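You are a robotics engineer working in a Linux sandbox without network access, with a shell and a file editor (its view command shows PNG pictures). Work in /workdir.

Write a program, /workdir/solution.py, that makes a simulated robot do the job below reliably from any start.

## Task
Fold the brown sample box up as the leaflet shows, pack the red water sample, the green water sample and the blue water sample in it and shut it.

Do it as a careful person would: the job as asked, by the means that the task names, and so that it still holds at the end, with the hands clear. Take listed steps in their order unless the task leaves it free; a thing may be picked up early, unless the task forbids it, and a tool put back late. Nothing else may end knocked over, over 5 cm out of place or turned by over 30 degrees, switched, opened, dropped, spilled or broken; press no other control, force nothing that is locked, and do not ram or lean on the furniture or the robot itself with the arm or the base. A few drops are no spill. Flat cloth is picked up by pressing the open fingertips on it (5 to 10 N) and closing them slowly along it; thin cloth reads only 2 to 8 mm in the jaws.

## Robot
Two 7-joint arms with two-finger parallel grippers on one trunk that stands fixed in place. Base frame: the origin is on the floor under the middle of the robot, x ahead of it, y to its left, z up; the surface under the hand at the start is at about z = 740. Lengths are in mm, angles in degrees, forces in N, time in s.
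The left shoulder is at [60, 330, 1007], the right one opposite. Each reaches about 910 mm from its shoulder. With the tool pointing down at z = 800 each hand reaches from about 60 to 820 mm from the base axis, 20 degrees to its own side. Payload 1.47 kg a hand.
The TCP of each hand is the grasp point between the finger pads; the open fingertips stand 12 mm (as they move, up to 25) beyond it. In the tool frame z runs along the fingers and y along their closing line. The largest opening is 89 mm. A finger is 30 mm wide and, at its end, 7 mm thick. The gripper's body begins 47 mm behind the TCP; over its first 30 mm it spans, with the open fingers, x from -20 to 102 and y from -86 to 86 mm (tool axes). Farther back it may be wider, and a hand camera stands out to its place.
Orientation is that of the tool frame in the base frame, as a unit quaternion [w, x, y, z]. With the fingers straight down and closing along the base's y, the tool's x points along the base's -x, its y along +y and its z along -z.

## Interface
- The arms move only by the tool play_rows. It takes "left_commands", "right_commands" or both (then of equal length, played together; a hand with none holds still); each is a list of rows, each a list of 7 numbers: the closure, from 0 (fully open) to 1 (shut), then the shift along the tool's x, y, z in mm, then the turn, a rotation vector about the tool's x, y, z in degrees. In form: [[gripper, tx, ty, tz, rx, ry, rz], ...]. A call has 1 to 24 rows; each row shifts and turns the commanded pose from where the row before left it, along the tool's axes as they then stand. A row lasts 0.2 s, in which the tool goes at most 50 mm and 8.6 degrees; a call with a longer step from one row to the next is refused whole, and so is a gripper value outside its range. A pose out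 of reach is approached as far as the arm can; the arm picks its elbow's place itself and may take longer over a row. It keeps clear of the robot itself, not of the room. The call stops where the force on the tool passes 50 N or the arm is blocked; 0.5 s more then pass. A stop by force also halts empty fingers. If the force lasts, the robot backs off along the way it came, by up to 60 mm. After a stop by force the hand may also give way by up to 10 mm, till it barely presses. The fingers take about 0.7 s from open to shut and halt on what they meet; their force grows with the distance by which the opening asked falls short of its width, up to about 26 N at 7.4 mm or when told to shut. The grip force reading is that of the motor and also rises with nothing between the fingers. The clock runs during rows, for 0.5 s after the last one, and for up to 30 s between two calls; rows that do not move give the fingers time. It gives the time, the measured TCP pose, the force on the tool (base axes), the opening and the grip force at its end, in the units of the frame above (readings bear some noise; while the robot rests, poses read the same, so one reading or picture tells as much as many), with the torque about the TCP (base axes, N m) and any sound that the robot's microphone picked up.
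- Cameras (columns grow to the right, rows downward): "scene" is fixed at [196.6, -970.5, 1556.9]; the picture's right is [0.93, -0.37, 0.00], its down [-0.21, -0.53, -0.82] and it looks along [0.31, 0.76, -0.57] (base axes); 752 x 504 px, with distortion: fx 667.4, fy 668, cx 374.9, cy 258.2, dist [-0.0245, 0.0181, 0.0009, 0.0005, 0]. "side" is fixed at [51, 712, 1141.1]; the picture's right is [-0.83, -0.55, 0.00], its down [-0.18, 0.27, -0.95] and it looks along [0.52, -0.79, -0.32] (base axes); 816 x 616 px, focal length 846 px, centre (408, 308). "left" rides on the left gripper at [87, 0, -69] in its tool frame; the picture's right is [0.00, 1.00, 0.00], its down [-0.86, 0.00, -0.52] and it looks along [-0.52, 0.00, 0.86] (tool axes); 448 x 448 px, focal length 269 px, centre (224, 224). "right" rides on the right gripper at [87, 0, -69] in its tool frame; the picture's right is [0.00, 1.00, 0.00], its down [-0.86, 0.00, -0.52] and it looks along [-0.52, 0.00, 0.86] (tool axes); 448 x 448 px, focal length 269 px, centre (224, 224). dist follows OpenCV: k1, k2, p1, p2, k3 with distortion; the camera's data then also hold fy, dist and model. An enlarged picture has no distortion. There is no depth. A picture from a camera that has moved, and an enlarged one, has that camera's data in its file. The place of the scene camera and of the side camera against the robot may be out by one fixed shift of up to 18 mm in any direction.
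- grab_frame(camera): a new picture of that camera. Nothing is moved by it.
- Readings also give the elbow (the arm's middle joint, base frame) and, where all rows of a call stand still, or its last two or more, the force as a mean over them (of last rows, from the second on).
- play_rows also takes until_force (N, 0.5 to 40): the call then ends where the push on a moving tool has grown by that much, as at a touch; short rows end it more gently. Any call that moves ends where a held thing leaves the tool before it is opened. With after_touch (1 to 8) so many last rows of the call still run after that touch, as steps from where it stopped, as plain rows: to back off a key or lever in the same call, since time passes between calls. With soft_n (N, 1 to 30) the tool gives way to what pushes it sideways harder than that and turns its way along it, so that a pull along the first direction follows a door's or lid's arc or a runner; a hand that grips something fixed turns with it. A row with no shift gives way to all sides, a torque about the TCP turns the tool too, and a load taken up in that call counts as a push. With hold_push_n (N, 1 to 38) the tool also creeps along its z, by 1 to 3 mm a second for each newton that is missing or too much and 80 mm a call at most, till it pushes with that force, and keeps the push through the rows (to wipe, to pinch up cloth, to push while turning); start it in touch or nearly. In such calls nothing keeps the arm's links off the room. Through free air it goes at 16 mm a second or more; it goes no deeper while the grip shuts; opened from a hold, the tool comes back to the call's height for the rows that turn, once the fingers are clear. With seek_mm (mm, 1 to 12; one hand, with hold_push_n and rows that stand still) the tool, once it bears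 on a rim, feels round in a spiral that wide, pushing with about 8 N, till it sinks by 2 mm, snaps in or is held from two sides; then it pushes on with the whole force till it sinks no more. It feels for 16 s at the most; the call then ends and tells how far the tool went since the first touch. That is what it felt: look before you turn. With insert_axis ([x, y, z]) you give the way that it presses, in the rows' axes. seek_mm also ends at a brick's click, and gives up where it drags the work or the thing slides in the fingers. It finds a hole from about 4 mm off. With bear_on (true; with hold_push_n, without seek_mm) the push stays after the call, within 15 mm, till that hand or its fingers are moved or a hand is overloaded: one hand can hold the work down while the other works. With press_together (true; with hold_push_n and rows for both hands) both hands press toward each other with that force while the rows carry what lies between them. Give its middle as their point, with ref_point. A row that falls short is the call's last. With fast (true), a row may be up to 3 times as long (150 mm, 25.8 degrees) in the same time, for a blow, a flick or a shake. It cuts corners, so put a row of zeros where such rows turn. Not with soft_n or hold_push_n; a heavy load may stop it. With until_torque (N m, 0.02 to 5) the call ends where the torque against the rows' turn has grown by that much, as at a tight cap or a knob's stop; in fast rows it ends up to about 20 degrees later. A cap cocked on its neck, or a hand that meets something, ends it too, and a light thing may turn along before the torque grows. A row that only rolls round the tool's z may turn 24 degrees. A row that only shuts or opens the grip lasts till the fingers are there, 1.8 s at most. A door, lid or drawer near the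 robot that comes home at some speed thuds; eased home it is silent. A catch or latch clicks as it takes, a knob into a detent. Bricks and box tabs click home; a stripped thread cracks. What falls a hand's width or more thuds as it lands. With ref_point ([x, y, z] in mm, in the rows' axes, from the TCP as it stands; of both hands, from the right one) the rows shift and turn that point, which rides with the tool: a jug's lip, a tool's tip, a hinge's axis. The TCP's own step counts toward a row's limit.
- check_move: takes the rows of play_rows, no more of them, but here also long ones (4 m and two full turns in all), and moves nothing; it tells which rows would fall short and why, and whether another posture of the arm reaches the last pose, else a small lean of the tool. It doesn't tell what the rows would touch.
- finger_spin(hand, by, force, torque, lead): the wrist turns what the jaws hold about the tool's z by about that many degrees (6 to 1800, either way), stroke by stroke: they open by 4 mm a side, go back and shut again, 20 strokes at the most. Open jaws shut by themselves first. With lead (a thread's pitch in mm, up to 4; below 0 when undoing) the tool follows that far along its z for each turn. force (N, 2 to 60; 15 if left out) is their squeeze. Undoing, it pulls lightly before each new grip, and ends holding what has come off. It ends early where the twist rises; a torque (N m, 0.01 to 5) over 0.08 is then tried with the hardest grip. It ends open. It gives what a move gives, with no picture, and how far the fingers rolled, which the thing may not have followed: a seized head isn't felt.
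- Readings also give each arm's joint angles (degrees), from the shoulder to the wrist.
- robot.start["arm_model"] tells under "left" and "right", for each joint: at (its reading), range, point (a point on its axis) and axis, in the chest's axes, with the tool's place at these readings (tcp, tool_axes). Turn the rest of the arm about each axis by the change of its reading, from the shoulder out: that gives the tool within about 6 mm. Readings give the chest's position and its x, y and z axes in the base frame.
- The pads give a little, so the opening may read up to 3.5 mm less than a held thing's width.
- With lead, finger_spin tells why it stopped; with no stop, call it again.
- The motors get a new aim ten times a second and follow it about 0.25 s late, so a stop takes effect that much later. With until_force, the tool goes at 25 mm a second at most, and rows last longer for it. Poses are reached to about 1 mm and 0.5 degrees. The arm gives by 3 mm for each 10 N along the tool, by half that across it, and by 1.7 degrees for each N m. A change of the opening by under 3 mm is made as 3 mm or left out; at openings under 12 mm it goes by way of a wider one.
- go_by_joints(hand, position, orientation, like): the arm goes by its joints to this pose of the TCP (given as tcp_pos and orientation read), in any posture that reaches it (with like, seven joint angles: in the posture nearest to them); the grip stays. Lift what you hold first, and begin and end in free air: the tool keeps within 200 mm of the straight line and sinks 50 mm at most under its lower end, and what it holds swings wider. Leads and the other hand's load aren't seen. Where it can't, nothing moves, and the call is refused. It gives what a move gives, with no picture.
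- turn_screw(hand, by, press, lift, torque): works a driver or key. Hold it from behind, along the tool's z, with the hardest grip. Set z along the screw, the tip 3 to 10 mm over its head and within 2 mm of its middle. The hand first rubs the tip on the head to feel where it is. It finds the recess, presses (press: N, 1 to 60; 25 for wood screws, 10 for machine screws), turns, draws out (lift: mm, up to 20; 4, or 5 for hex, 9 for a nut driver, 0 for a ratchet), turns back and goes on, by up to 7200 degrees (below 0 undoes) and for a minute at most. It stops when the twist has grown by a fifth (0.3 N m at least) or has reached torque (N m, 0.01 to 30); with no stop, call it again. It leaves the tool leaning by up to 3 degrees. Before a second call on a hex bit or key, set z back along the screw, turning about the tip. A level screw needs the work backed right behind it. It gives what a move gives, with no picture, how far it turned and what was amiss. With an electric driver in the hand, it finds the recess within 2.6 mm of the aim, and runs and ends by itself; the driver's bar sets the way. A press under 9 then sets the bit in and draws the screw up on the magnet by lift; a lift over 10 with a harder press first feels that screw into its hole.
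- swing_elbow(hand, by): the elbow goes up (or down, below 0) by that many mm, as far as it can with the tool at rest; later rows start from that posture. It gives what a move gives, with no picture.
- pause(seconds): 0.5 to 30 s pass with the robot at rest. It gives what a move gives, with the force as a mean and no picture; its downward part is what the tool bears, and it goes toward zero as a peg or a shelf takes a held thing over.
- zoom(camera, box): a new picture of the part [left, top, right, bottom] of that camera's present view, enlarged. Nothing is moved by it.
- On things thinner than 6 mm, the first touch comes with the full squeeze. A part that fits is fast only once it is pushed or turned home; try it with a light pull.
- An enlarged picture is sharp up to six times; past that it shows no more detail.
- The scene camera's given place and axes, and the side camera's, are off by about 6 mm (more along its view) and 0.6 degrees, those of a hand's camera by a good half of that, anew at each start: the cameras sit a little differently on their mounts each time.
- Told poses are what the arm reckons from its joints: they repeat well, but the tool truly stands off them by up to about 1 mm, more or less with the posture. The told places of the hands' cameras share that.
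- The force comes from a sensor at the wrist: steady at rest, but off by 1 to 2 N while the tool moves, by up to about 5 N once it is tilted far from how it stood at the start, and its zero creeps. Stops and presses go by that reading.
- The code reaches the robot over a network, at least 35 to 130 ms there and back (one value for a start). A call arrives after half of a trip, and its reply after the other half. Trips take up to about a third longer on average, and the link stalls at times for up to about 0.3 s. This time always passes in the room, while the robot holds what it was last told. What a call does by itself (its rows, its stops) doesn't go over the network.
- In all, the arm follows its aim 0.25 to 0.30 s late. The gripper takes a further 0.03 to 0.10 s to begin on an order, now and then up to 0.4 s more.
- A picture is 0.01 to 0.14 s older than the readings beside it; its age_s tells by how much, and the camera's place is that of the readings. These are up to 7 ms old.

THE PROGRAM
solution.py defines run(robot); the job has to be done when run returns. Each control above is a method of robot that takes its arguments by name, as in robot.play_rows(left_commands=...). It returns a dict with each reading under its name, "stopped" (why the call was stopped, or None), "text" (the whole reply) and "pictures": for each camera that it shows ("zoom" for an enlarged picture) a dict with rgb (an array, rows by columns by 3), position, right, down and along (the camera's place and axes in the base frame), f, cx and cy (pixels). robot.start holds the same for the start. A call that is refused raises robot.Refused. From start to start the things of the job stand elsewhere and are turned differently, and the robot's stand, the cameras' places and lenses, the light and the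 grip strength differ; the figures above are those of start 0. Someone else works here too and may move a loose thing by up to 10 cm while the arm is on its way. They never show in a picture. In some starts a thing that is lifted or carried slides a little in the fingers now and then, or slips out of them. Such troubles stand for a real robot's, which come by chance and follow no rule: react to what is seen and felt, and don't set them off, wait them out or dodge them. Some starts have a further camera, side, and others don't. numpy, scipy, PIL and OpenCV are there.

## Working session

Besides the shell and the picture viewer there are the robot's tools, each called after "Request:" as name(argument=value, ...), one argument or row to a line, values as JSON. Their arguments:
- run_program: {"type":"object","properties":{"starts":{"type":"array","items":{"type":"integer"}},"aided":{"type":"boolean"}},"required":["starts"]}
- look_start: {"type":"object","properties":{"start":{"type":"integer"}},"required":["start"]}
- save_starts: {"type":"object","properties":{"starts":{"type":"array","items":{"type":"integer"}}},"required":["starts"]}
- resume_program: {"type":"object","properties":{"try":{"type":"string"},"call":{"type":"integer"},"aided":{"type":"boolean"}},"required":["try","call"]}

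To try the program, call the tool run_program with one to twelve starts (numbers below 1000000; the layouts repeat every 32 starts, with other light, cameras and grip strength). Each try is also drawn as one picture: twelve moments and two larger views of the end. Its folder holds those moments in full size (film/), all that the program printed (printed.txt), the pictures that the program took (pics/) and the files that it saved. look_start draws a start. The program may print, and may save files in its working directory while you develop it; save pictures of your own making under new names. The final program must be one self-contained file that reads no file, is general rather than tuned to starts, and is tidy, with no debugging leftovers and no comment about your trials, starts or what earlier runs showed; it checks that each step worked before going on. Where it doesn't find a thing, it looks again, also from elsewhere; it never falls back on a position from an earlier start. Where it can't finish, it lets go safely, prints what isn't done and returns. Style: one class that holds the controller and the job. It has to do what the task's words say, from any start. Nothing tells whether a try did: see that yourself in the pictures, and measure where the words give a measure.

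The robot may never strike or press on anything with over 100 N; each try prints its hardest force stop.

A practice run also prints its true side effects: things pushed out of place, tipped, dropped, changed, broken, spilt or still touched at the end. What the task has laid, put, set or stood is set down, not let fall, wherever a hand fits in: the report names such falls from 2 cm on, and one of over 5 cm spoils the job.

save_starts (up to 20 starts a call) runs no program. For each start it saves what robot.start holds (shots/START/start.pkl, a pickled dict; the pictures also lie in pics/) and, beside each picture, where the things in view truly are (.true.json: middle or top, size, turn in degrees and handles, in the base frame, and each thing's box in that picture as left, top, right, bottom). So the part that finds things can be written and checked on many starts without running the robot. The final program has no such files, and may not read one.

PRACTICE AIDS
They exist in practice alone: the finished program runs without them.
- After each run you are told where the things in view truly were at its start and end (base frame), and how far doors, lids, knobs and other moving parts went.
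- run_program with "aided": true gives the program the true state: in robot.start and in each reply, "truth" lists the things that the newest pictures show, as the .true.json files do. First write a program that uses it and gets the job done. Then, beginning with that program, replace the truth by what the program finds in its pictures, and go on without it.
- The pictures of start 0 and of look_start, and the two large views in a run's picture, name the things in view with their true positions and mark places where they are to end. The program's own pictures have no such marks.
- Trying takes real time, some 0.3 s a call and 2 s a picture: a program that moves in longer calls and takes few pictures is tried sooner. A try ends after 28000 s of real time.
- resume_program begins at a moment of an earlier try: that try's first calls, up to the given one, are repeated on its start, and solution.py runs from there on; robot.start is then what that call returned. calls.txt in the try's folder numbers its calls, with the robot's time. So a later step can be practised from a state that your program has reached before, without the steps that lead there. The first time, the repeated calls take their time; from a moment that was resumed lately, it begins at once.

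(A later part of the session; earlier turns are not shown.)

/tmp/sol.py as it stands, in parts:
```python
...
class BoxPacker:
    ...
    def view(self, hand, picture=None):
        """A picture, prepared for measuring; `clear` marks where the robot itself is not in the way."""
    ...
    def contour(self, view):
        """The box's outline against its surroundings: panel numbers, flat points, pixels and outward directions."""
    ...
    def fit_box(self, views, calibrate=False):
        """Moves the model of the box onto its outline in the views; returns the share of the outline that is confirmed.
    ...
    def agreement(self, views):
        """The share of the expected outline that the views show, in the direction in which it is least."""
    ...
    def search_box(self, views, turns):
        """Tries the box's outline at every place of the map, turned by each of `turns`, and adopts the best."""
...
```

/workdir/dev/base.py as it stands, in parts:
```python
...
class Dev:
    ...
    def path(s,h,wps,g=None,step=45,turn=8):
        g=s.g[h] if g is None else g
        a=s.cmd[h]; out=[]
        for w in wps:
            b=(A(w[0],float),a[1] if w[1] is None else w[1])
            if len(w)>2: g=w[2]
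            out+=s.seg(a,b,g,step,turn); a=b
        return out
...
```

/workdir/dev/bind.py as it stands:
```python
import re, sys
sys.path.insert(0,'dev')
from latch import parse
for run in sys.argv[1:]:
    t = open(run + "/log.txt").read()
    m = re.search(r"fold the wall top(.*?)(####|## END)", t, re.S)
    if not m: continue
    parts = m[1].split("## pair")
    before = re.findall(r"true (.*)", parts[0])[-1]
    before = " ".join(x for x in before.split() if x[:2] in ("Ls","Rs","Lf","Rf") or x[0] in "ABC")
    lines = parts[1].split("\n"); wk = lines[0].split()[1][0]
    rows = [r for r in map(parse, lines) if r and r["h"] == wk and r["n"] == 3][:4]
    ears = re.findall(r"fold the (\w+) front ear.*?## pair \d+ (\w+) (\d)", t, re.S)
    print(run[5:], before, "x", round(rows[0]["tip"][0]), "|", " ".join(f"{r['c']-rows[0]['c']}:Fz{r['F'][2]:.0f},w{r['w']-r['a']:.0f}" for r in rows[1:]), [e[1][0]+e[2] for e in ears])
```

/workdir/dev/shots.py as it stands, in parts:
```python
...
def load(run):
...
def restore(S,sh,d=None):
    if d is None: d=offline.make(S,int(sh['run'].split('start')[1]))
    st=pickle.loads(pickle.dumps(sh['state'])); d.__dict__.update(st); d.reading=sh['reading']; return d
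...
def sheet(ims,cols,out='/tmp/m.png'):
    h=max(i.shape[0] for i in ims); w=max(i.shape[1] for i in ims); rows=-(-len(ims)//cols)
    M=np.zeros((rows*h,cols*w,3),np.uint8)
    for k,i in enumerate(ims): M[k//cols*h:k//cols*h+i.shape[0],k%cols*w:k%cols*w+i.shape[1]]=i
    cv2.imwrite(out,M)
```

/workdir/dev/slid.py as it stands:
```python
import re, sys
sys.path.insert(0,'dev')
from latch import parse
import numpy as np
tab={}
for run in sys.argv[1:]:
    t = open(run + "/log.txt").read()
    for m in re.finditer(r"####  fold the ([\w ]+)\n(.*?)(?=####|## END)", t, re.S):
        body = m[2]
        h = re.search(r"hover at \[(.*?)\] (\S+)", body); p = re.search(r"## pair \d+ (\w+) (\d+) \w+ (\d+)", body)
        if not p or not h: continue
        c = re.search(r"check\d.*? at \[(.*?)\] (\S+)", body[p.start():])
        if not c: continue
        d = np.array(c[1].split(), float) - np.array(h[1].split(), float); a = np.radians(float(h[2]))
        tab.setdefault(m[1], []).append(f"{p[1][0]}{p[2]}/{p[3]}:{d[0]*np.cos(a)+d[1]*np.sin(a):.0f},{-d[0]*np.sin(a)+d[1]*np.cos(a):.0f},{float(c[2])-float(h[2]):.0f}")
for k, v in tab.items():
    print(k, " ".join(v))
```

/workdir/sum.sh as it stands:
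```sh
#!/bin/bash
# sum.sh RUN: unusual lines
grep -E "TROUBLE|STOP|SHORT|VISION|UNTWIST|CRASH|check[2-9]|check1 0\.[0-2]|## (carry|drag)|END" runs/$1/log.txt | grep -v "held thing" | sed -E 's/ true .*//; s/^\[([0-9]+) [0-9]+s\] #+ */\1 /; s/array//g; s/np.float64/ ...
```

Request:
run_program(
  starts=[55,60,63,34,37,38,40,41,43,33],
  aided=true,
)

```text
start 55: the program ran to its end; ended at 753 s after 422 calls; force stops 0; side effects: none; picture: runs/061_start55/film.png
truly, at the start (base frame, mm): brown sample box middle [351.0, -26.0, 741.0], turned -97.0 degrees; red water sample middle [399.0, -200.0, 754.0], turned -112.0 degrees; brown sample box inside top [352.0, -26.0, 743.0], turned -97.0 degrees; green water sample middle [515.0, -211.0, 754.0], turned 136.0 degrees; blue water sample middle [393.0, 228.0, 754.0], turned 174.0 degrees; box leaflet middle [779.0, 131.0, 873.0], turned -88.0 degrees; brown sample box left lid wing middle [535.0, 45.0, 741.0], turned to 0.0 degrees (shut 90.0, open 0.0); brown sample box left back ear middle [450.0, 65.0, 741.0], turned to 0.0 degrees (shut 90.0, open 0.0); brown sample box right back ear middle [425.0, -139.0, 741.0], turned to 0.0 degrees (shut 90.0, open 0.0); brown sample box right side middle [338.0, -128.0, 741.0], turned to 0.0 degrees (shut 90.0, open 0.0); brown sample box left side middle [363.0, 76.0, 741.0], turned to 0.0 degrees (shut 90.0, open 0.0); brown sample box right lid wing middle [512.0, -140.0, 741.0], turned to 0.0 degrees (shut 90.0, open 0.0); brown sample box lid middle [521.0, -47.0, 741.0], turned to -0.0 degrees (shut 90.0, open 0.0); brown sample box lid flap middle [598.0, -56.0, 741.0], turned to 0.0 degrees (shut 90.0, open 0.0); brown sample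 box back wall middle [438.0, -37.0, 741.0], turned to -0.0 degrees (shut 90.0, open 0.0); brown sample box right front ear middle [248.0, -117.0, 741.0], turned to -0.0 degrees (shut 90.0, open 0.0)
truly, at the end (base frame, mm): brown sample box middle [381.0, 1.0, 741.0], turned -120.0 degrees; red water sample middle [408.0, 39.0, 757.0], turned -30.0 degrees; brown sample box inside top [383.0, 0.0, 743.0], turned -120.0 degrees; green water sample middle [385.0, 2.0, 757.0], turned 148.0 degrees; blue water sample middle [361.0, -39.0, 757.0], turned -30.0 degrees; brown sample box right lid wing middle [494.0, -151.0, 757.0], turned to 95.4 degrees (shut 90.0, open 0.0); brown sample box left side middle [422.0, 71.0, 763.0], turned to 91.2 degrees (shut 90.0, open 0.0); brown sample box left back ear middle [465.0, 18.0, 762.0], turned to 87.7 degrees (shut 90.0, open 0.0); brown sample box lid flap middle [591.0, -120.0, 756.0], turned to 55.6 degrees (shut 90.0, open 0.0); brown sample box left lid wing middle [570.0, -20.0, 757.0], turned to 94.2 degrees (shut 90.0, open 0.0); brown sample box left front ear middle [353.0, 79.0, 762.0], turned to 89.6 degrees (shut 90.0, open 0.0); brown sample box wall top middle [326.0, 33.0, 785.0], turned to 77.7 degrees (shut 90.0, open 0.0); brown sample box right back ear middle [408.0, -80.0, 762.0], turned to 88.0 degrees (shut 90.0, open 0.0); brown sample box lid middle [529.0, -85.0, 741.0], turned to -0.0 degrees (shut 90.0, open 0.0); box leaflet middle [779.0, 131.0, 873.0], turned -88.0 degrees; brown sample box inner wall middle [329.0, 31.0, 765.0], turned to 101.2 degrees (shut 90.0, open 0.0)
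truly, parts that move: brown sample box left lid wing turns from 90 (shut) to 0 (open) degrees: 0 at the start, 0 to 158.6 on the way, 94.2 at the end; brown sample box left back ear turns from 90 (shut) to 0 (open) degrees: 0 at the start, -68.5 to 156.8 on the way, 87.7 at the end; brown sample box right back ear turns from 90 (shut) to 0 (open) degrees: 0 at the start, -68 to 157.3 on the way, 88 at the end; brown sample box right side turns from 90 (shut) to 0 (open) degrees: 0 at the start, 0 to 157.3 on the way, 91.3 at the end; brown sample box left side turns from 90 (shut) to 0 (open) degrees: 0 at the start, 0 to 157.4 on the way, 91.2 at the end; brown sample box right lid wing turns from 90 (shut) to 0 (open) degrees: 0 at the start, 0 to 160.5 on the way, 95.4 at the end; brown sample box lid turns from 90 (shut) to 0 (open) degrees: -0 at the start, -0.5 to 0.3 on the way, -0 at the end; brown sample box lid flap turns from 90 (shut) to 0 (open) degrees: 0 at the start, 0 to 95.8 on the way, 55.6 at the end
While trying to fold the back wall: a hand does not get to its place.
CRASH

start 60: the program ran to its end; ended at 764 s after 427 calls; force stops 0; side effects: none; picture: runs/061_start60/film.png
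truly, at the start (base frame, mm): brown sample box middle [405.0, -20.0, 741.0], turned -95.0 degrees; red water sample middle [390.0, -245.0, 754.0], turned -4.0 degrees; brown sample box inside top [407.0, -20.0, 743.0], turned -95.0 degrees; green water sample middle [485.0, -253.0, 754.0], turned -18.0 degrees; blue water sample middle [417.0, 208.0, 754.0], turned 1.0 degrees; brown sample box left side middle [414.0, 83.0, 741.0], turned to 0.0 degrees (shut 90.0, open 0.0); brown sample box left back ear middle [502.0, 74.0, 741.0], turned to 0.0 degrees (shut 90.0, open 0.0); brown sample box left front ear middle [324.0, 91.0, 741.0], turned to -0.0 degrees (shut 90.0, open 0.0); brown sample box back wall middle [493.0, -28.0, 741.0], turned to -0.0 degrees (shut 90.0, open 0.0); brown sample box left lid wing middle [587.0, 56.0, 741.0], turned to 0.0 degrees (shut 90.0, open 0.0); brown sample box right side middle [395.0, -123.0, 741.0], turned to 0.0 degrees (shut 90.0, open 0.0); brown sample box front wall middle [317.0, -12.0, 741.0], turned to -0.0 degrees (shut 90.0, open 0.0); brown sample box right back ear middle [483.0, -131.0, 741.0], turned to 0.0 degrees (shut 90.0, open 0.0); brown sample box lid middle [575.0, -36.0, 741.0], turned to -0.0 degrees (shut 90.0, open 0.0); brown sample box wall top middle [292.0, -10.0, 741.0], turned to -0.0 degrees (shut 90.0, open 0.0); brown sample box right front ear middle [305.0, -114.0, 741.0], turned to -0.0 degrees (shut 90.0, open 0.0)
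truly, at the end (base frame, mm): brown sample box middle [408.0, -28.0, 741.0], turned -120.0 degrees; red water sample middle [434.0, 12.0, 757.0], turned -28.0 degrees; brown sample box inside top [410.0, -29.0, 743.0], turned -120.0 degrees; green water sample middle [410.0, -27.0, 757.0], turned -30.0 degrees; blue water sample middle [388.0, -68.0, 757.0], turned -30.0 degrees; brown sample box right side middle [367.0, -98.0, 763.0], turned to 91.5 degrees (shut 90.0, open 0.0); brown sample box right lid wing middle [374.0, -97.0, 766.0], turned to 90.4 degrees (shut 90.0, open 0.0); brown sample box right back ear middle [434.0, -109.0, 762.0], turned to 89.4 degrees (shut 90.0, open 0.0); brown sample box left front ear middle [381.0, 51.0, 762.0], turned to 89.6 degrees (shut 90.0, open 0.0); brown sample box right front ear middle [326.0, -42.0, 762.0], turned to 89.6 degrees (shut 90.0, open 0.0)
truly, parts that move: brown sample box left side turns from 90 (shut) to 0 (open) degrees: 0 at the start, 0 to 156.1 on the way, 91.3 at the end; brown sample box left back ear turns from 90 (shut) to 0 (open) degrees: 0 at the start, -64.1 to 159.2 on the way, 89.4 at the end; brown sample box left front ear turns from 90 (shut) to 0 (open) degrees: -0 at the start, -64.2 to 163 on the way, 89.6 at the end; brown sample box back wall turns from 90 (shut) to 0 (open) degrees: -0 at the start, -0.6 to 90.6 on the way, 87.3 at the end; brown sample box left lid wing turns from 90 (shut) to 0 (open) degrees: 0 at the start, 0 to 158.9 on the way, 93.8 at the end; brown sample box right side turns from 90 (shut) to 0 (open) degrees: 0 at the start, 0 to 156.4 on the way, 91.5 at the end; brown sample box front wall turns from 90 (shut) to 0 (open) degrees: -0 at the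 start, -0.1 to 90.8 on the way, 89.3 at the end; brown sample box right back ear turns from 90 (shut) to 0 (open) degrees: 0 at the start, -65.2 to 160 on the way, 89.4 at the end
The box is folded, packed and shut.

start 63: the program ran to its end; ended at 800 s after 449 calls; force stops 0; side effects: none; picture: runs/061_start63/film.png
truly, at the start (base frame, mm): brown sample box middle [575.0, -32.0, 742.0], turned -96.0 degrees; red water sample middle [492.0, -198.0, 754.0], turned 152.0 degrees; brown sample box inside top [577.0, -32.0, 743.0], turned -96.0 degrees; green water sample middle [751.0, -186.0, 755.0], turned 102.0 degrees; blue water sample middle [534.0, 187.0, 754.0], turned -35.0 degrees; brown sample box left front ear middle [497.0, 80.0, 741.0], turned to 0.0 degrees (shut 90.0, open 0.0); brown sample box inner wall middle [438.0, -17.0, 742.0], turned to 0.0 degrees (shut 90.0, open 0.0); brown sample box wall top middle [463.0, -19.0, 742.0], turned to 0.0 degrees (shut 90.0, open 0.0); brown sample box front wall middle [487.0, -22.0, 742.0], turned to -0.0 degrees (shut 90.0, open 0.0); brown sample box left side middle [587.0, 70.0, 742.0], turned to 0.0 degrees (shut 90.0, open 0.0); brown sample box right front ear middle [474.0, -124.0, 742.0], turned to -0.0 degrees (shut 90.0, open 0.0); brown sample box left back ear middle [674.0, 60.0, 742.0], turned to 0.0 degrees (shut 90.0, open 0.0); brown sample box right side middle [564.0, -135.0, 742.0], turned to -0.0 degrees (shut 90.0, open 0.0); brown sample box back wall middle [663.0, -42.0, 742.0], turned to -0.0 degrees (shut 90.0, open 0.0); brown sample box left lid wing middle [758.0, 41.0, 742.0], turned to 0.0 degrees (shut 90.0, open 0.0); brown sample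 box right back ear middle [651.0, -144.0, 742.0], turned to 0.0 degrees (shut 90.0, open 0.0)
truly, at the end (base frame, mm): brown sample box middle [629.0, 63.0, 741.0], turned 150.0 degrees; red water sample middle [670.0, 36.0, 757.0], turned -118.0 degrees; brown sample box inside top [629.0, 62.0, 743.0], turned 150.0 degrees; green water sample middle [628.0, 55.0, 757.0], turned -120.0 degrees; blue water sample middle [590.0, 81.0, 757.0], turned 60.0 degrees
truly, parts that move: brown sample box left front ear turns from 90 (shut) to 0 (open) degrees: 0 at the start, -47.9 to 162.4 on the way, 89.6 at the end; brown sample box inner wall turns from 90 (shut) to 0 (open) degrees: 0 at the start, 0 to 145.9 on the way, 100.7 at the end; brown sample box wall top turns from 90 (shut) to 0 (open) degrees: 0 at the start, 0 to 80.5 on the way, 78.2 at the end; brown sample box front wall turns from 90 (shut) to 0 (open) degrees: -0 at the start, -0.2 to 91 on the way, 89.5 at the end; brown sample box left side turns from 90 (shut) to 0 (open) degrees: 0 at the start, 0 to 151.3 on the way, 90.7 at the end; brown sample box right front ear turns from 90 (shut) to 0 (open) degrees: -0 at the start, -63.6 to 160.5 on the way, 89.6 at the end; brown sample box left back ear turns from 90 (shut) to 0 (open) degrees: 0 at the start, -47.8 to 158.1 on the way, 89.4 at the end; brown sample box right side turns from 90 (shut) to 0 (open) degrees: -0 at the start, -0 to 155.9 on the way, 90.7 at the end
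The box is folded, packed and shut.

start 34: the program ran to its end; ended at 789 s after 419 calls; force stops 0; side effects: none; picture: runs/061_start34/film.png
truly, at the start (base frame, mm): brown sample box middle [376.0, -26.0, 741.0], turned -86.0 degrees; red water sample middle [432.0, -239.0, 754.0], turned 103.0 degrees; brown sample box inside top [378.0, -26.0, 743.0], turned -86.0 degrees; green water sample middle [569.0, -223.0, 754.0], turned -174.0 degrees; blue water sample middle [534.0, 206.0, 754.0], turned -143.0 degrees; brown sample box left back ear middle [456.0, 84.0, 741.0], turned to 0.0 degrees (shut 90.0, open 0.0); brown sample box left side middle [368.0, 77.0, 741.0], turned to 0.0 degrees (shut 90.0, open 0.0); brown sample box left lid wing middle [542.0, 80.0, 741.0], turned to 0.0 degrees (shut 90.0, open 0.0); brown sample box back wall middle [464.0, -19.0, 741.0], turned to -0.0 degrees (shut 90.0, open 0.0); brown sample box lid middle [547.0, -13.0, 741.0], turned to -0.0 degrees (shut 90.0, open 0.0); brown sample box left front ear middle [278.0, 70.0, 741.0], turned to -0.0 degrees (shut 90.0, open 0.0); brown sample box lid flap middle [625.0, -7.0, 741.0], turned to 0.0 degrees (shut 90.0, open 0.0); brown sample box front wall middle [288.0, -32.0, 741.0], turned to -0.0 degrees (shut 90.0, open 0.0); brown sample box right back ear middle [471.0, -122.0, 741.0], turned to 0.0 degrees (shut 90.0, open 0.0); brown sample box wall top middle [263.0, -34.0, 741.0], turned to -0.0 degrees (shut 90.0, open 0.0); brown sample box right lid wing middle [557.0, -105.0, 741.0], turned to 0.0 degrees (shut 90.0, open 0.0)
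truly, at the end (base frame, mm): brown sample box middle [394.0, 66.0, 741.0], turned -150.0 degrees; red water sample middle [436.0, 88.0, 757.0], turned -58.0 degrees; brown sample box inside top [395.0, 65.0, 743.0], turned -150.0 degrees; green water sample middle [396.0, 67.0, 757.0], turned -59.0 degrees; blue water sample middle [356.0, 41.0, 757.0], turned -60.0 degrees; brown sample box wall top middle [362.0, 121.0, 785.0], turned to 90.2 degrees (shut 90.0, open 0.0); brown sample box left front ear middle [408.0, 148.0, 763.0], turned to 89.6 degrees (shut 90.0, open 0.0); brown sample box front wall middle [360.0, 124.0, 763.0], turned to 89.3 degrees (shut 90.0, open 0.0); brown sample box inner wall middle [364.0, 118.0, 763.0], turned to 88.9 degrees (shut 90.0, open 0.0); brown sample box lid flap middle [366.0, 114.0, 761.0], turned to 83.7 degrees (shut 90.0, open 0.0); brown sample box right front ear middle [315.0, 93.0, 763.0], turned to 89.6 degrees (shut 90.0, open 0.0); brown sample box left side middle [464.0, 107.0, 763.0], turned to 90.8 degrees (shut 90.0, open 0.0); brown sample box left lid wing middle [463.0, 101.0, 765.0], turned to 90.3 degrees (shut 90.0, open 0.0); brown sample box lid middle [398.0, 60.0, 781.0], turned to 95.8 degrees (shut 90.0, open 0.0)
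truly, parts that move: brown sample box left back ear turns from 90 (shut) to 0 (open) degrees: 0 at the start, -48.7 to 161.9 on the way, 89.4 at the end; brown sample box left side turns from 90 (shut) to 0 (open) degrees: 0 at the start, 0 to 151.7 on the way, 90.8 at the end; brown sample box left lid wing turns from 90 (shut) to 0 (open) degrees: 0 at the start, 0 to 161.9 on the way, 90.3 at the end; brown sample box back wall turns from 90 (shut) to 0 (open) degrees: -0 at the start, -0.5 to 90.6 on the way, 87.3 at the end; brown sample box lid turns from 90 (shut) to 0 (open) degrees: -0 at the start, -0.4 to 95.8 on the way, 95.8 at the end; brown sample box left front ear turns from 90 (shut) to 0 (open) degrees: -0 at the start, -48.8 to 161.5 on the way, 89.6 at the end; brown sample box lid flap turns from 90 (shut) to 0 (open) degrees: 0 at the start, 0 to 106.5 on the way, 83.7 at the end; brown sample box front wall turns from 90 (shut) to 0 (open) degrees: -0 at the start, -0.1 to 91.8 on the way, 89.3 at the end
The box is folded, packed and shut.

start 37: the program ran to its end; ended at 806 s after 457 calls; force stops 0; side effects: none; picture: runs/061_start37/film.png
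truly, at the start (base frame, mm): brown sample box middle [520.0, -6.0, 741.0], turned -124.0 degrees; red water sample middle [384.0, -164.0, 754.0], turned 150.0 degrees; brown sample box inside top [521.0, -6.0, 743.0], turned -124.0 degrees; green water sample middle [504.0, -283.0, 754.0], turned -84.0 degrees; blue water sample middle [752.0, 51.0, 754.0], turned 26.0 degrees; brown sample box right back ear middle [535.0, -140.0, 741.0], turned to 0.0 degrees (shut 90.0, open 0.0); brown sample box left front ear middle [502.0, 130.0, 741.0], turned to -0.0 degrees (shut 90.0, open 0.0); brown sample box wall top middle [426.0, 58.0, 741.0], turned to -0.0 degrees (shut 90.0, open 0.0); brown sample box inner wall middle [406.0, 71.0, 741.0], turned to 0.0 degrees (shut 90.0, open 0.0); brown sample box right lid wing middle [612.0, -180.0, 741.0], turned to 0.0 degrees (shut 90.0, open 0.0); brown sample box front wall middle [447.0, 44.0, 741.0], turned to -0.0 degrees (shut 90.0, open 0.0); brown sample box right side middle [462.0, -91.0, 741.0], turned to 0.0 degrees (shut 90.0, open 0.0); brown sample box left side middle [577.0, 80.0, 741.0], turned to 0.0 degrees (shut 90.0, open 0.0); brown sample box right front ear middle [387.0, -41.0, 741.0], turned to -0.0 degrees (shut 90.0, open 0.0); brown sample box back wall middle [593.0, -55.0, 741.0], turned to -0.0 degrees (shut 90.0, open 0.0); brown sample box lid middle [662.0, -101.0, 741.0], turned to -0.0 degrees (shut 90.0, open 0.0)
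truly, at the end (base frame, mm): brown sample box middle [551.0, 36.0, 741.0], turned 151.0 degrees; red water sample middle [591.0, 10.0, 757.0], turned 60.0 degrees; brown sample box inside top [550.0, 35.0, 743.0], turned 151.0 degrees; green water sample middle [550.0, 32.0, 757.0], turned -119.0 degrees; blue water sample middle [511.0, 57.0, 757.0], turned -120.0 degrees; brown sample box right front ear middle [535.0, 118.0, 763.0], turned to 89.6 degrees (shut 90.0, open 0.0)
truly, parts that move: brown sample box right back ear turns from 90 (shut) to 0 (open) degrees: 0 at the start, -55.8 to 159.2 on the way, 89.4 at the end; brown sample box left front ear turns from 90 (shut) to 0 (open) degrees: -0 at the start, -28.8 to 161.2 on the way, 89.6 at the end; brown sample box wall top turns from 90 (shut) to 0 (open) degrees: -0 at the start, -0 to 80.5 on the way, 78.1 at the end; brown sample box inner wall turns from 90 (shut) to 0 (open) degrees: 0 at the start, 0 to 150 on the way, 100.7 at the end; brown sample box right lid wing turns from 90 (shut) to 0 (open) degrees: 0 at the start, 0 to 157.8 on the way, 93.2 at the end; brown sample box front wall turns from 90 (shut) to 0 (open) degrees: -0 at the start, -0.2 to 91.3 on the way, 89.5 at the end; brown sample box right side turns from 90 (shut) to 0 (open) degrees: 0 at the start, 0 to 153.6 on the way, 90.7 at the end; brown sample box left side turns from 90 (shut) to 0 (open) degrees: 0 at the start, 0 to 146.8 on the way, 89.5 at the end
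The box is folded, packed and shut.

start 38: the program ran to its end; ended at 741 s after 430 calls; force stops 0; side effects: none; picture: runs/061_start38/film.png
truly, at the start (base frame, mm): brown sample box middle [490.0, -6.0, 741.0], turned -122.0 degrees; red water sample middle [330.0, -158.0, 754.0], turned 178.0 degrees; brown sample box inside top [491.0, -7.0, 743.0], turned -122.0 degrees; green water sample middle [420.0, -204.0, 754.0], turned -119.0 degrees; blue water sample middle [568.0, 173.0, 754.0], turned 49.0 degrees; brown sample box right lid wing middle [586.0, -178.0, 741.0], turned to 0.0 degrees (shut 90.0, open 0.0); brown sample box left front ear middle [469.0, 129.0, 741.0], turned to -0.0 degrees (shut 90.0, open 0.0); brown sample box right back ear middle [508.0, -140.0, 741.0], turned to 0.0 degrees (shut 90.0, open 0.0); brown sample box inner wall middle [373.0, 68.0, 741.0], turned to -0.0 degrees (shut 90.0, open 0.0); brown sample box wall top middle [394.0, 55.0, 741.0], turned to -0.0 degrees (shut 90.0, open 0.0); brown sample box front wall middle [415.0, 41.0, 741.0], turned to -0.0 degrees (shut 90.0, open 0.0); brown sample box left side middle [545.0, 81.0, 741.0], turned to 0.0 degrees (shut 90.0, open 0.0); brown sample box right side middle [434.0, -93.0, 741.0], turned to 0.0 degrees (shut 90.0, open 0.0); brown sample box lid middle [634.0, -98.0, 741.0], turned to -0.0 degrees (shut 90.0, open 0.0); brown sample box back wall middle [564.0, -53.0, 741.0], turned to -0.0 degrees (shut 90.0, open 0.0); brown sample box lid flap middle [700.0, -140.0, 741.0], turned to 0.0 degrees (shut 90.0, open 0.0)
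truly, at the end (base frame, mm): brown sample box middle [456.0, -30.0, 741.0], turned -180.0 degrees; red water sample middle [504.0, -35.0, 757.0], turned -88.0 degrees; brown sample box inside top [456.0, -32.0, 743.0], turned -180.0 degrees; green water sample middle [459.0, -33.0, 757.0], turned 91.0 degrees; blue water sample middle [412.0, -34.0, 757.0], turned -90.0 degrees; brown sample box right back ear middle [400.0, -94.0, 762.0], turned to 89.4 degrees (shut 90.0, open 0.0); brown sample box back wall middle [457.0, -98.0, 763.0], turned to 87.2 degrees (shut 90.0, open 0.0)
truly, parts that move: brown sample box right lid wing turns from 90 (shut) to 0 (open) degrees: 0 at the start, 0 to 155 on the way, 91.4 at the end; brown sample box left front ear turns from 90 (shut) to 0 (open) degrees: -0 at the start, -56.3 to 160.7 on the way, 89.6 at the end; brown sample box right back ear turns from 90 (shut) to 0 (open) degrees: 0 at the start, -61.9 to 158.2 on the way, 89.4 at the end; brown sample box inner wall turns from 90 (shut) to 0 (open) degrees: -0 at the start, -0 to 149.3 on the way, 100.9 at the end; brown sample box wall top turns from 90 (shut) to 0 (open) degrees: -0 at the start, -0 to 80.4 on the way, 78 at the end; brown sample box front wall turns from 90 (shut) to 0 (open) degrees: -0 at the start, -0.1 to 90.8 on the way, 89.5 at the end; brown sample box left side turns from 90 (shut) to 0 (open) degrees: 0 at the start, 0 to 153.8 on the way, 91 at the end; brown sample box right side turns from 90 (shut) to 0 (open) degrees: 0 at the start, 0 to 155.4 on the way, 91 at the end
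The box is folded, packed and shut.

start 40: the program ran to its end; ended at 894 s after 451 calls; force stops 0; side effects: none; picture: runs/061_start40/film.png
truly, at the start (base frame, mm): brown sample box middle [524.0, -64.0, 741.0], turned -135.0 degrees; red water sample middle [438.0, -218.0, 754.0], turned 114.0 degrees; brown sample box inside top [525.0, -65.0, 743.0], turned -135.0 degrees; green water sample middle [517.0, -292.0, 754.0], turned 85.0 degrees; blue water sample middle [737.0, 124.0, 754.0], turned -70.0 degrees; brown sample box inner wall middle [426.0, 33.0, 741.0], turned to 0.0 degrees (shut 90.0, open 0.0); brown sample box wall top middle [444.0, 16.0, 741.0], turned to -0.0 degrees (shut 90.0, open 0.0); brown sample box left front ear middle [532.0, 73.0, 741.0], turned to -0.0 degrees (shut 90.0, open 0.0); brown sample box front wall middle [461.0, -2.0, 741.0], turned to -0.0 degrees (shut 90.0, open 0.0); brown sample box left side middle [597.0, 9.0, 741.0], turned to 0.0 degrees (shut 90.0, open 0.0); brown sample box right side middle [452.0, -137.0, 741.0], turned to 0.0 degrees (shut 90.0, open 0.0); brown sample box right front ear middle [387.0, -74.0, 741.0], turned to -0.0 degrees (shut 90.0, open 0.0); brown sample box right back ear middle [514.0, -199.0, 741.0], turned to 0.0 degrees (shut 90.0, open 0.0); brown sample box right lid wing middle [582.0, -252.0, 741.0], turned to 0.0 degrees (shut 90.0, open 0.0); brown sample box left back ear middle [659.0, -52.0, 741.0], turned to 0.0 degrees (shut 90.0, open 0.0); brown sample box back wall middle [587.0, -126.0, 741.0], turned to -0.0 degrees (shut 90.0, open 0.0)
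truly, at the end (base frame, mm): brown sample box middle [409.0, -92.0, 741.0], turned -119.0 degrees; red water sample middle [435.0, -54.0, 757.0], turned -28.0 degrees; brown sample box inside top [410.0, -93.0, 743.0], turned -119.0 degrees; green water sample middle [417.0, -96.0, 757.0], turned 150.0 degrees; blue water sample middle [391.0, -134.0, 757.0], turned 151.0 degrees; brown sample box right side middle [369.0, -163.0, 763.0], turned to 90.9 degrees (shut 90.0, open 0.0); brown sample box right lid wing middle [376.0, -161.0, 765.0], turned to 94.9 degrees (shut 90.0, open 0.0); brown sample box right back ear middle [436.0, -173.0, 763.0], turned to 89.4 degrees (shut 90.0, open 0.0); brown sample box right front ear middle [327.0, -108.0, 763.0], turned to 89.6 degrees (shut 90.0, open 0.0); brown sample box lid middle [415.0, -96.0, 781.0], turned to 95.5 degrees (shut 90.0, open 0.0); brown sample box back wall middle [468.0, -125.0, 763.0], turned to 87.3 degrees (shut 90.0, open 0.0); brown sample box wall top middle [354.0, -61.0, 785.0], turned to 77.4 degrees (shut 90.0, open 0.0); brown sample box inner wall middle [357.0, -63.0, 765.0], turned to 101.4 degrees (shut 90.0, open 0.0); brown sample box lid flap middle [361.0, -65.0, 761.0], turned to 84.1 degrees (shut 90.0, open 0.0); brown sample box front wall middle [351.0, -59.0, 763.0], turned to 89.5 degrees (shut 90.0, open 0.0)
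truly, parts that move: brown sample box inner wall turns from 90 (shut) to 0 (open) degrees: 0 at the start, 0 to 144.2 on the way, 101.4 at the end; brown sample box wall top turns from 90 (shut) to 0 (open) degrees: -0 at the start, -0 to 79.6 on the way, 77.4 at the end; brown sample box left front ear turns from 90 (shut) to 0 (open) degrees: -0 at the start, -40.2 to 160.4 on the way, 89.6 at the end; brown sample box front wall turns from 90 (shut) to 0 (open) degrees: -0 at the start, -0.1 to 90.8 on the way, 89.5 at the end; brown sample box left side turns from 90 (shut) to 0 (open) degrees: 0 at the start, 0 to 149.5 on the way, 90.8 at the end; brown sample box right side turns from 90 (shut) to 0 (open) degrees: 0 at the start, 0 to 155.9 on the way, 90.9 at the end; brown sample box right front ear turns from 90 (shut) to 0 (open) degrees: -0 at the start, -63.4 to 162.1 on the way, 89.6 at the end; brown sample box right back ear turns from 90 (shut) to 0 (open) degrees: 0 at the start, -63.4 to 158.5 on the way, 89.4 at the end
While trying to fold the flap: a hand does not get to its place.
The box is folded, packed and shut.

start 41: the program ran to its end; ended at 806 s after 451 calls; force stops 0; side effects: none; picture: runs/061_start41/film.png
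truly, at the start (base frame, mm): brown sample box middle [584.0, 28.0, 741.0], turned -120.0 degrees; red water sample middle [480.0, -119.0, 754.0], turned 104.0 degrees; brown sample box inside top [586.0, 28.0, 743.0], turned -120.0 degrees; green water sample middle [604.0, -197.0, 754.0], turned -8.0 degrees; blue water sample middle [747.0, 159.0, 754.0], turned -120.0 degrees; brown sample box left front ear middle [558.0, 163.0, 741.0], turned to -0.0 degrees (shut 90.0, open 0.0); brown sample box left side middle [636.0, 118.0, 741.0], turned to 0.0 degrees (shut 90.0, open 0.0); brown sample box front wall middle [508.0, 73.0, 741.0], turned to -0.0 degrees (shut 90.0, open 0.0); brown sample box wall top middle [486.0, 85.0, 741.0], turned to -0.0 degrees (shut 90.0, open 0.0); brown sample box inner wall middle [465.0, 98.0, 741.0], turned to -0.0 degrees (shut 90.0, open 0.0); brown sample box left back ear middle [712.0, 73.0, 741.0], turned to 0.0 degrees (shut 90.0, open 0.0); brown sample box right front ear middle [454.0, -15.0, 741.0], turned to -0.0 degrees (shut 90.0, open 0.0); brown sample box back wall middle [660.0, -16.0, 741.0], turned to -0.0 degrees (shut 90.0, open 0.0); brown sample box right side middle [532.0, -61.0, 741.0], turned to 0.0 degrees (shut 90.0, open 0.0); brown sample box right back ear middle [608.0, -105.0, 741.0], turned to 0.0 degrees (shut 90.0, open 0.0); brown sample box left lid wing middle [781.0, 21.0, 741.0], turned to 0.0 degrees (shut 90.0, open 0.0)
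truly, at the end (base frame, mm): brown sample box middle [631.0, 62.0, 741.0], turned 150.0 degrees; red water sample middle [669.0, 37.0, 757.0], turned -119.0 degrees; brown sample box inside top [630.0, 60.0, 743.0], turned 150.0 degrees; green water sample middle [627.0, 56.0, 757.0], turned -119.0 degrees; blue water sample middle [588.0, 80.0, 757.0], turned -120.0 degrees
truly, parts that move: brown sample box left front ear turns from 90 (shut) to 0 (open) degrees: -0 at the start, -27.9 to 161.6 on the way, 89.6 at the end; brown sample box left side turns from 90 (shut) to 0 (open) degrees: 0 at the start, 0 to 146.5 on the way, 90.1 at the end; brown sample box front wall turns from 90 (shut) to 0 (open) degrees: -0 at the start, -0.1 to 91.4 on the way, 89.4 at the end; brown sample box wall top turns from 90 (shut) to 0 (open) degrees: -0 at the start, -0 to 85.6 on the way, 82.8 at the end; brown sample box inner wall turns from 90 (shut) to 0 (open) degrees: -0 at the start, -0 to 144.9 on the way, 96.3 at the end; brown sample box left back ear turns from 90 (shut) to 0 (open) degrees: 0 at the start, -27.9 to 157.5 on the way, 89.4 at the end; brown sample box right front ear turns from 90 (shut) to 0 (open) degrees: -0 at the start, -54.7 to 164.1 on the way, 89.6 at the end; brown sample box back wall turns from 90 (shut) to 0 (open) degrees: -0 at the start, -0.4 to 90.6 on the way, 87.2 at the end
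The box is folded, packed and shut.

start 43: the program ran to its end; ended at 49 s after 31 calls; force stops 0; side effects: none; picture: runs/061_start43/film.png
truly, at the start (base frame, mm): brown sample box middle [501.0, -95.0, 741.0], turned -121.0 degrees; red water sample middle [390.0, -240.0, 754.0], turned 53.0 degrees; brown sample box inside top [502.0, -96.0, 743.0], turned -121.0 degrees; green water sample middle [521.0, -301.0, 754.0], turned -18.0 degrees; blue water sample middle [766.0, 16.0, 754.0], turned -127.0 degrees; brown sample box left front ear middle [477.0, 40.0, 741.0], turned to -0.0 degrees (shut 90.0, open 0.0); brown sample box right back ear middle [522.0, -229.0, 741.0], turned to 0.0 degrees (shut 90.0, open 0.0); brown sample box right lid wing middle [601.0, -265.0, 741.0], turned to 0.0 degrees (shut 90.0, open 0.0); brown sample box wall top middle [404.0, -36.0, 741.0], turned to -0.0 degrees (shut 90.0, open 0.0); brown sample box front wall middle [425.0, -49.0, 741.0], turned to -0.0 degrees (shut 90.0, open 0.0); brown sample box inner wall middle [383.0, -24.0, 741.0], turned to -0.0 degrees (shut 90.0, open 0.0); brown sample box left side middle [554.0, -7.0, 741.0], turned to 0.0 degrees (shut 90.0, open 0.0); brown sample box right side middle [447.0, -183.0, 741.0], turned to 0.0 degrees (shut 90.0, open 0.0); brown sample box back wall middle [576.0, -141.0, 741.0], turned to -0.0 degrees (shut 90.0, open 0.0); brown sample box lid middle [647.0, -184.0, 741.0], turned to -0.0 degrees (shut 90.0, open 0.0); brown sample box left back ear middle [629.0, -53.0, 741.0], turned to 0.0 degrees (shut 90.0, open 0.0)
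truly, at the end (base frame, mm): brown sample box middle [501.0, -95.0, 741.0], turned -121.0 degrees; red water sample middle [390.0, -240.0, 754.0], turned 53.0 degrees; brown sample box inside top [502.0, -96.0, 743.0], turned -121.0 degrees; green water sample middle [521.0, -301.0, 754.0], turned -18.0 degrees; blue water sample middle [766.0, 16.0, 754.0], turned -127.0 degrees; brown sample box right side middle [447.0, -183.0, 741.0], turned to 0.0 degrees (shut 90.0, open 0.0); brown sample box right front ear middle [370.0, -136.0, 741.0], turned to -0.0 degrees (shut 90.0, open 0.0); brown sample box right back ear middle [522.0, -229.0, 741.0], turned to 0.0 degrees (shut 90.0, open 0.0); brown sample box right lid wing middle [601.0, -265.0, 741.0], turned to 0.0 degrees (shut 90.0, open 0.0)
truly, parts that move: brown sample box left front ear turns from 90 (shut) to 0 (open) degrees: -0 at the start, -0 to -0 on the way, -0 at the end; brown sample box right back ear turns from 90 (shut) to 0 (open) degrees: 0 at the start, 0 to 0 on the way, 0 at the end; brown sample box right lid wing turns from 90 (shut) to 0 (open) degrees: 0 at the start, 0 to 0 on the way, 0 at the end; brown sample box wall top turns from 90 (shut) to 0 (open) degrees: -0 at the start, -0 to -0 on the way, -0 at the end; brown sample box front wall turns from 90 (shut) to 0 (open) degrees: -0 at the start, -0 to -0 on the way, -0 at the end; brown sample box inner wall turns from 90 (shut) to 0 (open) degrees: -0 at the start, -0 to -0 on the way, -0 at the end; brown sample box left side turns from 90 (shut) to 0 (open) degrees: 0 at the start, 0 to 0 on the way, 0 at the end; brown sample box right side turns from 90 (shut) to 0 (open) degrees: 0 at the start, 0 to 0 on the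 way, 0 at the end
Stopped: the blank cannot be found. Not done: folding the left side, folding the right side, folding the left back ear, folding the right back ear, folding the left front ear, folding the right front ear, folding the inner wall, folding the front wall, folding the wall top, folding the left wing, folding the right wing, folding the flap, folding the back wall, folding the lid, packing the red sample, packing the green sample, packing the blue sample.

start 33: the program ran to its end; ended at 844 s after 467 calls; force stops 0; side effects: none; picture: runs/061_start33/film.png
truly, at the start (base frame, mm): brown sample box middle [582.0, -13.0, 741.0], turned -136.0 degrees; red water sample middle [575.0, -259.0, 754.0], turned 62.0 degrees; brown sample box inside top [583.0, -15.0, 743.0], turned -136.0 degrees; green water sample middle [386.0, -76.0, 754.0], turned -108.0 degrees; blue water sample middle [616.0, 219.0, 754.0], turned 132.0 degrees; brown sample box right back ear middle [568.0, -148.0, 741.0], turned to 0.0 degrees (shut 90.0, open 0.0); brown sample box right lid wing middle [635.0, -203.0, 741.0], turned to 0.0 degrees (shut 90.0, open 0.0); brown sample box right side middle [508.0, -85.0, 741.0], turned to 0.0 degrees (shut 90.0, open 0.0); brown sample box inner wall middle [487.0, 86.0, 741.0], turned to 0.0 degrees (shut 90.0, open 0.0); brown sample box wall top middle [503.0, 68.0, 741.0], turned to -0.0 degrees (shut 90.0, open 0.0); brown sample box front wall middle [521.0, 50.0, 741.0], turned to -0.0 degrees (shut 90.0, open 0.0); brown sample box right front ear middle [445.0, -20.0, 741.0], turned to -0.0 degrees (shut 90.0, open 0.0); brown sample box left front ear middle [594.0, 123.0, 741.0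], turned to -0.0 degrees (shut 90.0, open 0.0); brown sample box back wall middle [643.0, -77.0, 741.0], turned to -0.0 degrees (shut 90.0, open 0.0); brown sample box lid middle [701.0, -137.0, 741.0], turned to -0.0 degrees (shut 90.0, open 0.0); brown sample box lid flap middle [755.0, -193.0, 741.0], turned to 0.0 degrees (shut 90.0, open 0.0)
truly, at the end (base frame, mm): brown sample box middle [580.0, 100.0, 741.0], turned 150.0 degrees; red water sample middle [620.0, 75.0, 757.0], turned -121.0 degrees; brown sample box inside top [579.0, 98.0, 743.0], turned 150.0 degrees; green water sample middle [580.0, 98.0, 757.0], turned 59.0 degrees; blue water sample middle [540.0, 119.0, 757.0], turned -121.0 degrees; brown sample box right side middle [510.0, 141.0, 763.0], turned to 90.5 degrees (shut 90.0, open 0.0); brown sample box right lid wing middle [511.0, 134.0, 766.0], turned to 89.5 degrees (shut 90.0, open 0.0); brown sample box right front ear middle [566.0, 182.0, 763.0], turned to 89.6 degrees (shut 90.0, open 0.0)
truly, parts that move: brown sample box right back ear turns from 90 (shut) to 0 (open) degrees: 0 at the start, -49.5 to 158.8 on the way, 89.4 at the end; brown sample box right lid wing turns from 90 (shut) to 0 (open) degrees: 0 at the start, 0 to 158.3 on the way, 89.5 at the end; brown sample box right side turns from 90 (shut) to 0 (open) degrees: 0 at the start, 0 to 151.8 on the way, 90.5 at the end; brown sample box inner wall turns from 90 (shut) to 0 (open) degrees: 0 at the start, 0 to 148.3 on the way, 96.1 at the end; brown sample box wall top turns from 90 (shut) to 0 (open) degrees: -0 at the start, -0 to 85.2 on the way, 82.9 at the end; brown sample box front wall turns from 90 (shut) to 0 (open) degrees: -0 at the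 start, -0.1 to 92.1 on the way, 89.4 at the end; brown sample box right front ear turns from 90 (shut) to 0 (open) degrees: -0 at the start, -49.5 to 160.9 on the way, 89.6 at the end; brown sample box left front ear turns from 90 (shut) to 0 (open) degrees: -0 at the start, -27.9 to 159.5 on the way, 89.5 at the end
The box is folded, packed and shut.
```

```bash
cd /workdir; grep -A30 "CRASH" runs/061_start55/log.txt | cut -c1-170 | grep -v "\^\^" | tail -14; for r in 55 60 63 34 37 38 40 41 33; do echo -n "$r: "; W=70 ./sum.sh 061_start$r | sed -E 's/[0-9]+ carry[^;]*;//g; s/UNTWIST[^;]*/UNT/g'; done; python3 dev/latch.py runs/061_* | sed -E 's/\[ +/[/g; s/  +/ /g'; python3 dev/bind.py runs/061_* | cut -c5-90;  python3 dev/slid.py runs/061_* | grep ear
```

```text
  File "solution.py", line 1761, in go_on
    self.insist(f"fold the {name}", lambda: self.fold(name), lambda: self.is_folded(name))
  File "solution.py", line 1938, in insist
    super().insist(what, tried, done)
  File "solution.py", line 1739, in insist
    attempt()
  File "solution.py", line 1934, in tried
    attempt()
  File "solution.py", line 1761, in <lambda>
    self.insist(f"fold the {name}", lambda: self.fold(name), lambda: self.is_folded(name))
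  File "solution.py", line 1685, in fold
    if self.ease(0) <= 2.0:
  File "solution.py", line 1496, in ease
    choice = self.choose_pair(self.step_for(self.todo[index]))
55: 3 UNT;37 drag [352.5 -25.9 -97. ] -> [ 380. 0. -120.] ['green'];117 UNT;131 UNT;187 UNT;330 drag [ 395. 6.7 -120.7] -> [ 380. 0. -120.] [];390 UNT;398 UNT;405 UNT;408 UNT;411 UNT;411 TROUBLE a hand does not get to its place;422 check3 0.41 at [381. 1.6] -120.0 D=0 L=0 err [-0.1 0.4] -0.0 ;422 CRASH Traceback (most recent call last):;422 END ['back wall', 'lid'];
60: 2 UNT;34 drag [405.8 -20.5 -95.2] -> [ 410. -30. -120.] [];312 drag [ 426.3 -25.8 -120. ] -> [ 410. -30. -120.] [];392 SHORT left hand : row 17 (row 17: joint 6, 7 at its end ; short by;393 UNT;395 UNT;421 UNT;427 END [];
63: 2 UNT;37 drag [579.5 -33.5 -96.6] -> [ 530. 90. -210.] ['red', 'blue'];285 drag [ 547.4 95.3 -210. ] -> [ 620. 60. -210.] [];443 UNT;449 END [];
34: 2 UNT;35 drag [376.2 -25. -85.7] -> [ 380. 60. -150.] [];209 SHORT right hand : row 10 (row 10: the arm would meet the robot's ;211 UNT;224 UNT;287 SHORT left hand : row 2 (row 2: joint 7 at its end ; short by 24.0;288 UNT;290 SHORT left hand : row 3 (row 3: joint 7 at its end ; short by 23.0;291 UNT;312 UNT;343 UNT;419 END [];
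37: 2 UNT;34 drag [ 522.4 -4.7 -124. ] -> [ 530. 30. -210.] ['red', 'green'];271 UNT;292 UNT;372 UNT;450 UNT;457 END [];
38: 3 UNT;39 drag [ 491.7 -5.8 -122.4] -> [ 440. -30. -180.] ['red', 'green'];430 END [];
40: 2 UNT;34 drag [ 526.4 -64.6 -134.6] -> [440. -90. -90.] ['red'];59 UNT;243 UNT;295 drag [450.6 -91. -89.2] -> [ 410. -90. -120.] [];298 TROUBLE a hand does not get to its place;308 check3 0.40 at [450.4 -90.3] -89.4 F=3 err [ 0.3 -0.1] -0.2 ;308 drag [450.4 -90.3 -89.4] -> [ 410. -90. -120.] [];396 UNT;445 UNT;451 END [];
41: 2 UNT;36 drag [ 587.4 29.5 -120.1] -> [ 560. -60. -150.] ['red', 'green'];264 drag [ 576.9 -57.5 -149.2] -> [ 620. 60. -210.] [];445 UNT;451 END [];
33: 3 UNT;36 drag [ 583.5 -13.5 -136.1] -> [ 560. 60. -210.] ['green', 'blue'];78 UNT;137 drag [ 564.7 62.1 -209.5] -> [ 560. 90. -210.] [];183 UNT;462 UNT;467 END [];
061_start33 l1 w14 y-67.8 touch [-51.2 -68.6 52.7] n10 end [-68.8 48. ] F[2.4 4.6 28.7] pinchF[1.3 21.9] z16 CLICK
061_start34 l2 w17 y-67.1 touch [48.6 -65.4 54. ] n5 end [-64.1 51.7] F[10. 0.8 29.4] pinchF[-5.8 18.6] z13 CLICK
061_start37 l1 w16 y-66.6 touch [-49.4 -68.1 50.5] n8 end [-68.4 47. ] F[2.3 3. 24.6] pinchF[1.3 20.7] z16 CLICK
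061_start38 l2 w15 y-66.8 touch [49. -64. 54.] n5 end [-63.1 51.7] F[4.4 5. 21.8] pinchF[-5.1 19.5] z15 CLICK
061_start40 l0 w13 y-66.8 touch [48.8 -64.7 54. ] n3 end [-63.7 52. ] F[-0.5 -0.5 20.7] pinchF[-2.9 16.7] z13 CLICK
061_start41 l2 w14 y-66.6 touch [46.5 -64.2 51.1] n8 end [-63.1 47.1] F[14.8 0.8 32.1] pinchF[-6.8 19.3] z15 CLICK
061_start55 l2 w15 y-67.8 touch [50.1 -67.8 52.9] n4 end [-66.6 48.6] F[6.6 0. 22.2] pinchF[-5.7 17.4] z12 CLICK
061_start60 l2 w14 y-66.5 touch [49.9 -62.7 54.4] n5 end [-61.3 51.8] F[14.1 -0.4 33.9] pinchF[-6.8 19. ] z15 CLICK
061_start63 l1 w16 y-66.6 touch [-49.8 -67.6 52.6] n7 end [-67.6 48.3] F[1.1 1.7 19.9] pinchF[0.8 20.1] z15 CLICK
start33 Ls=88 Rs=90 Lf=90 Rf=90 A=51 B=3 C=87 x 44 | 1:Fz5,w-1 2:Fz-0,w1 4:Fz6,w12 ['l
start34 Ls=90 Rs=90 Lf=91 Rf=91 A=51 C=88 x -45 | 1:Fz2,w1 2:Fz3,w2 3:Fz4,w15 ['l1', '
start37 Ls=88 Rs=90 Lf=91 Rf=90 A=51 B=3 C=88 x 44 | 1:Fz4,w1 2:Fz-1,w1 4:Fz8,w14 ['l1
start38 Ls=90 Rs=90 Lf=90 Rf=90 A=50 B=3 C=88 x -46 | 1:Fz3,w-2 2:Fz4,w0 3:Fz4,w13 ['l
start40 Ls=89 Rs=90 Lf=90 Rf=91 A=50 C=84 x -47 | 1:Fz3,w-0 2:Fz1,w2 4:Fz2,w11 ['l1', 
start41 Ls=88 Rs=90 Lf=91 Rf=94 A=50 B=3 C=85 x -45 | 1:Fz3,w-1 2:Fz8,w-0 3:Fz5,w12 ['
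start55 Ls=90 Rs=90 Lf=90 Rf=91 A=50 B=2 C=87 x -45 | 1:Fz5,w0 2:Fz0,w2 4:Fz1,w13 ['l1
start60 Ls=90 Rs=90 Lf=91 Rf=92 A=50 B=3 C=82 x -44 | 1:Fz3,w1 2:Fz0,w-0 4:Fz1,w12 ['l
start63 Ls=90 Rs=90 Lf=91 Rf=90 A=50 B=3 C=86 x 45 | 1:Fz2,w1 2:Fz-1,w1 4:Fz8,w14 ['l1
left back ear r1/74:-0,-0,-0 l1/48:0,0,-0 r1/74:-1,-0,0 r1/74:-0,0,0 l1/74:-0,1,0 r1/74:0,1,0 l1/46:-1,0,0 l1/48:-1,0,0 r1/74:-1,-0,-0
right back ear l1/42:-0,-0,0 l1/48:0,-0,0 l1/42:-0,-0,0 l1/48:-0,-0,0 r0/74:1,-0,-0 l1/34:-1,-0,0 r0/74:0,1,-0 r0/74:1,1,-0 r1/74:-0,0,0
left front ear l1/40:18,-24,-0 l1/0:0,0,-0 l1/8:-1,-0,-0 l1/48:-0,0,-0 l1/46:-1,1,0 l1/0:-1,0,0 l1/46:-1,1,0 l1/46:-1,1,-0 l1/2:-0,-0,0
right front ear l1/2:0,-0,0 l1/0:-0,-0,0 l1/2:-0,-0,0 l1/28:0,-0,0 r0/2:1,0,0 l1/0:-1,0,-0 l1/46:-2,0,0 l1/46:-2,1,0 l1/2:-0,-0,0
```

```bash
cd /workdir && cat > /tmp/t2.py <<'E'
import sys; sys.path.insert(0,'/workdir/dev')
from v2 import *
sh,st=load('061_start43'); print(len(sh))
d=restore(S,sh[0]); V=[view(d,x) for x in sh[:8]]
d.search_box(V,range(0,360,4)); print(d.centre,d.yaw,sh[7]['place'])
r=d.fit_box(V,calibrate=True); print(r,d.centre,d.yaw,[round(d.agreement([v]),2) for v in V],d.mounts)
ims=[]
for v in V[2:]:
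    im=cv2.resize(v.rgb[...,::-1],None,fx=1,fy=1); p,q,px,o=d.contour(v)
    for x in px[::2]: cv2.circle(im,tuple(int(t) for t in (x+0.5)),1,(0,255,0),-1)
    ims.append(im)
sheet(ims,3)
E
OMP_NUM_THREADS=1 python3 /tmp/t2.py
```

```text
20
[500. -96.] -120.0 (array([500.8, -95.2]), -121.23230848438507)
0.6944764339383904 [501.27837821 -95.70960186] -121.28687750736762 [0.62, 0.83, 0.56, 0.88, 0.66, 0.42, 0.44, 0.61] {'left': array([ 0.33865461, -0.36630003, -2.57422321,  0.1266445 , -0.01370342,
        0.11490062]), 'right': array([-1.00767378, -1.32402983,  0.14042085,  0.1871407 , -0.05931664,
       -0.2050834 ])}
```

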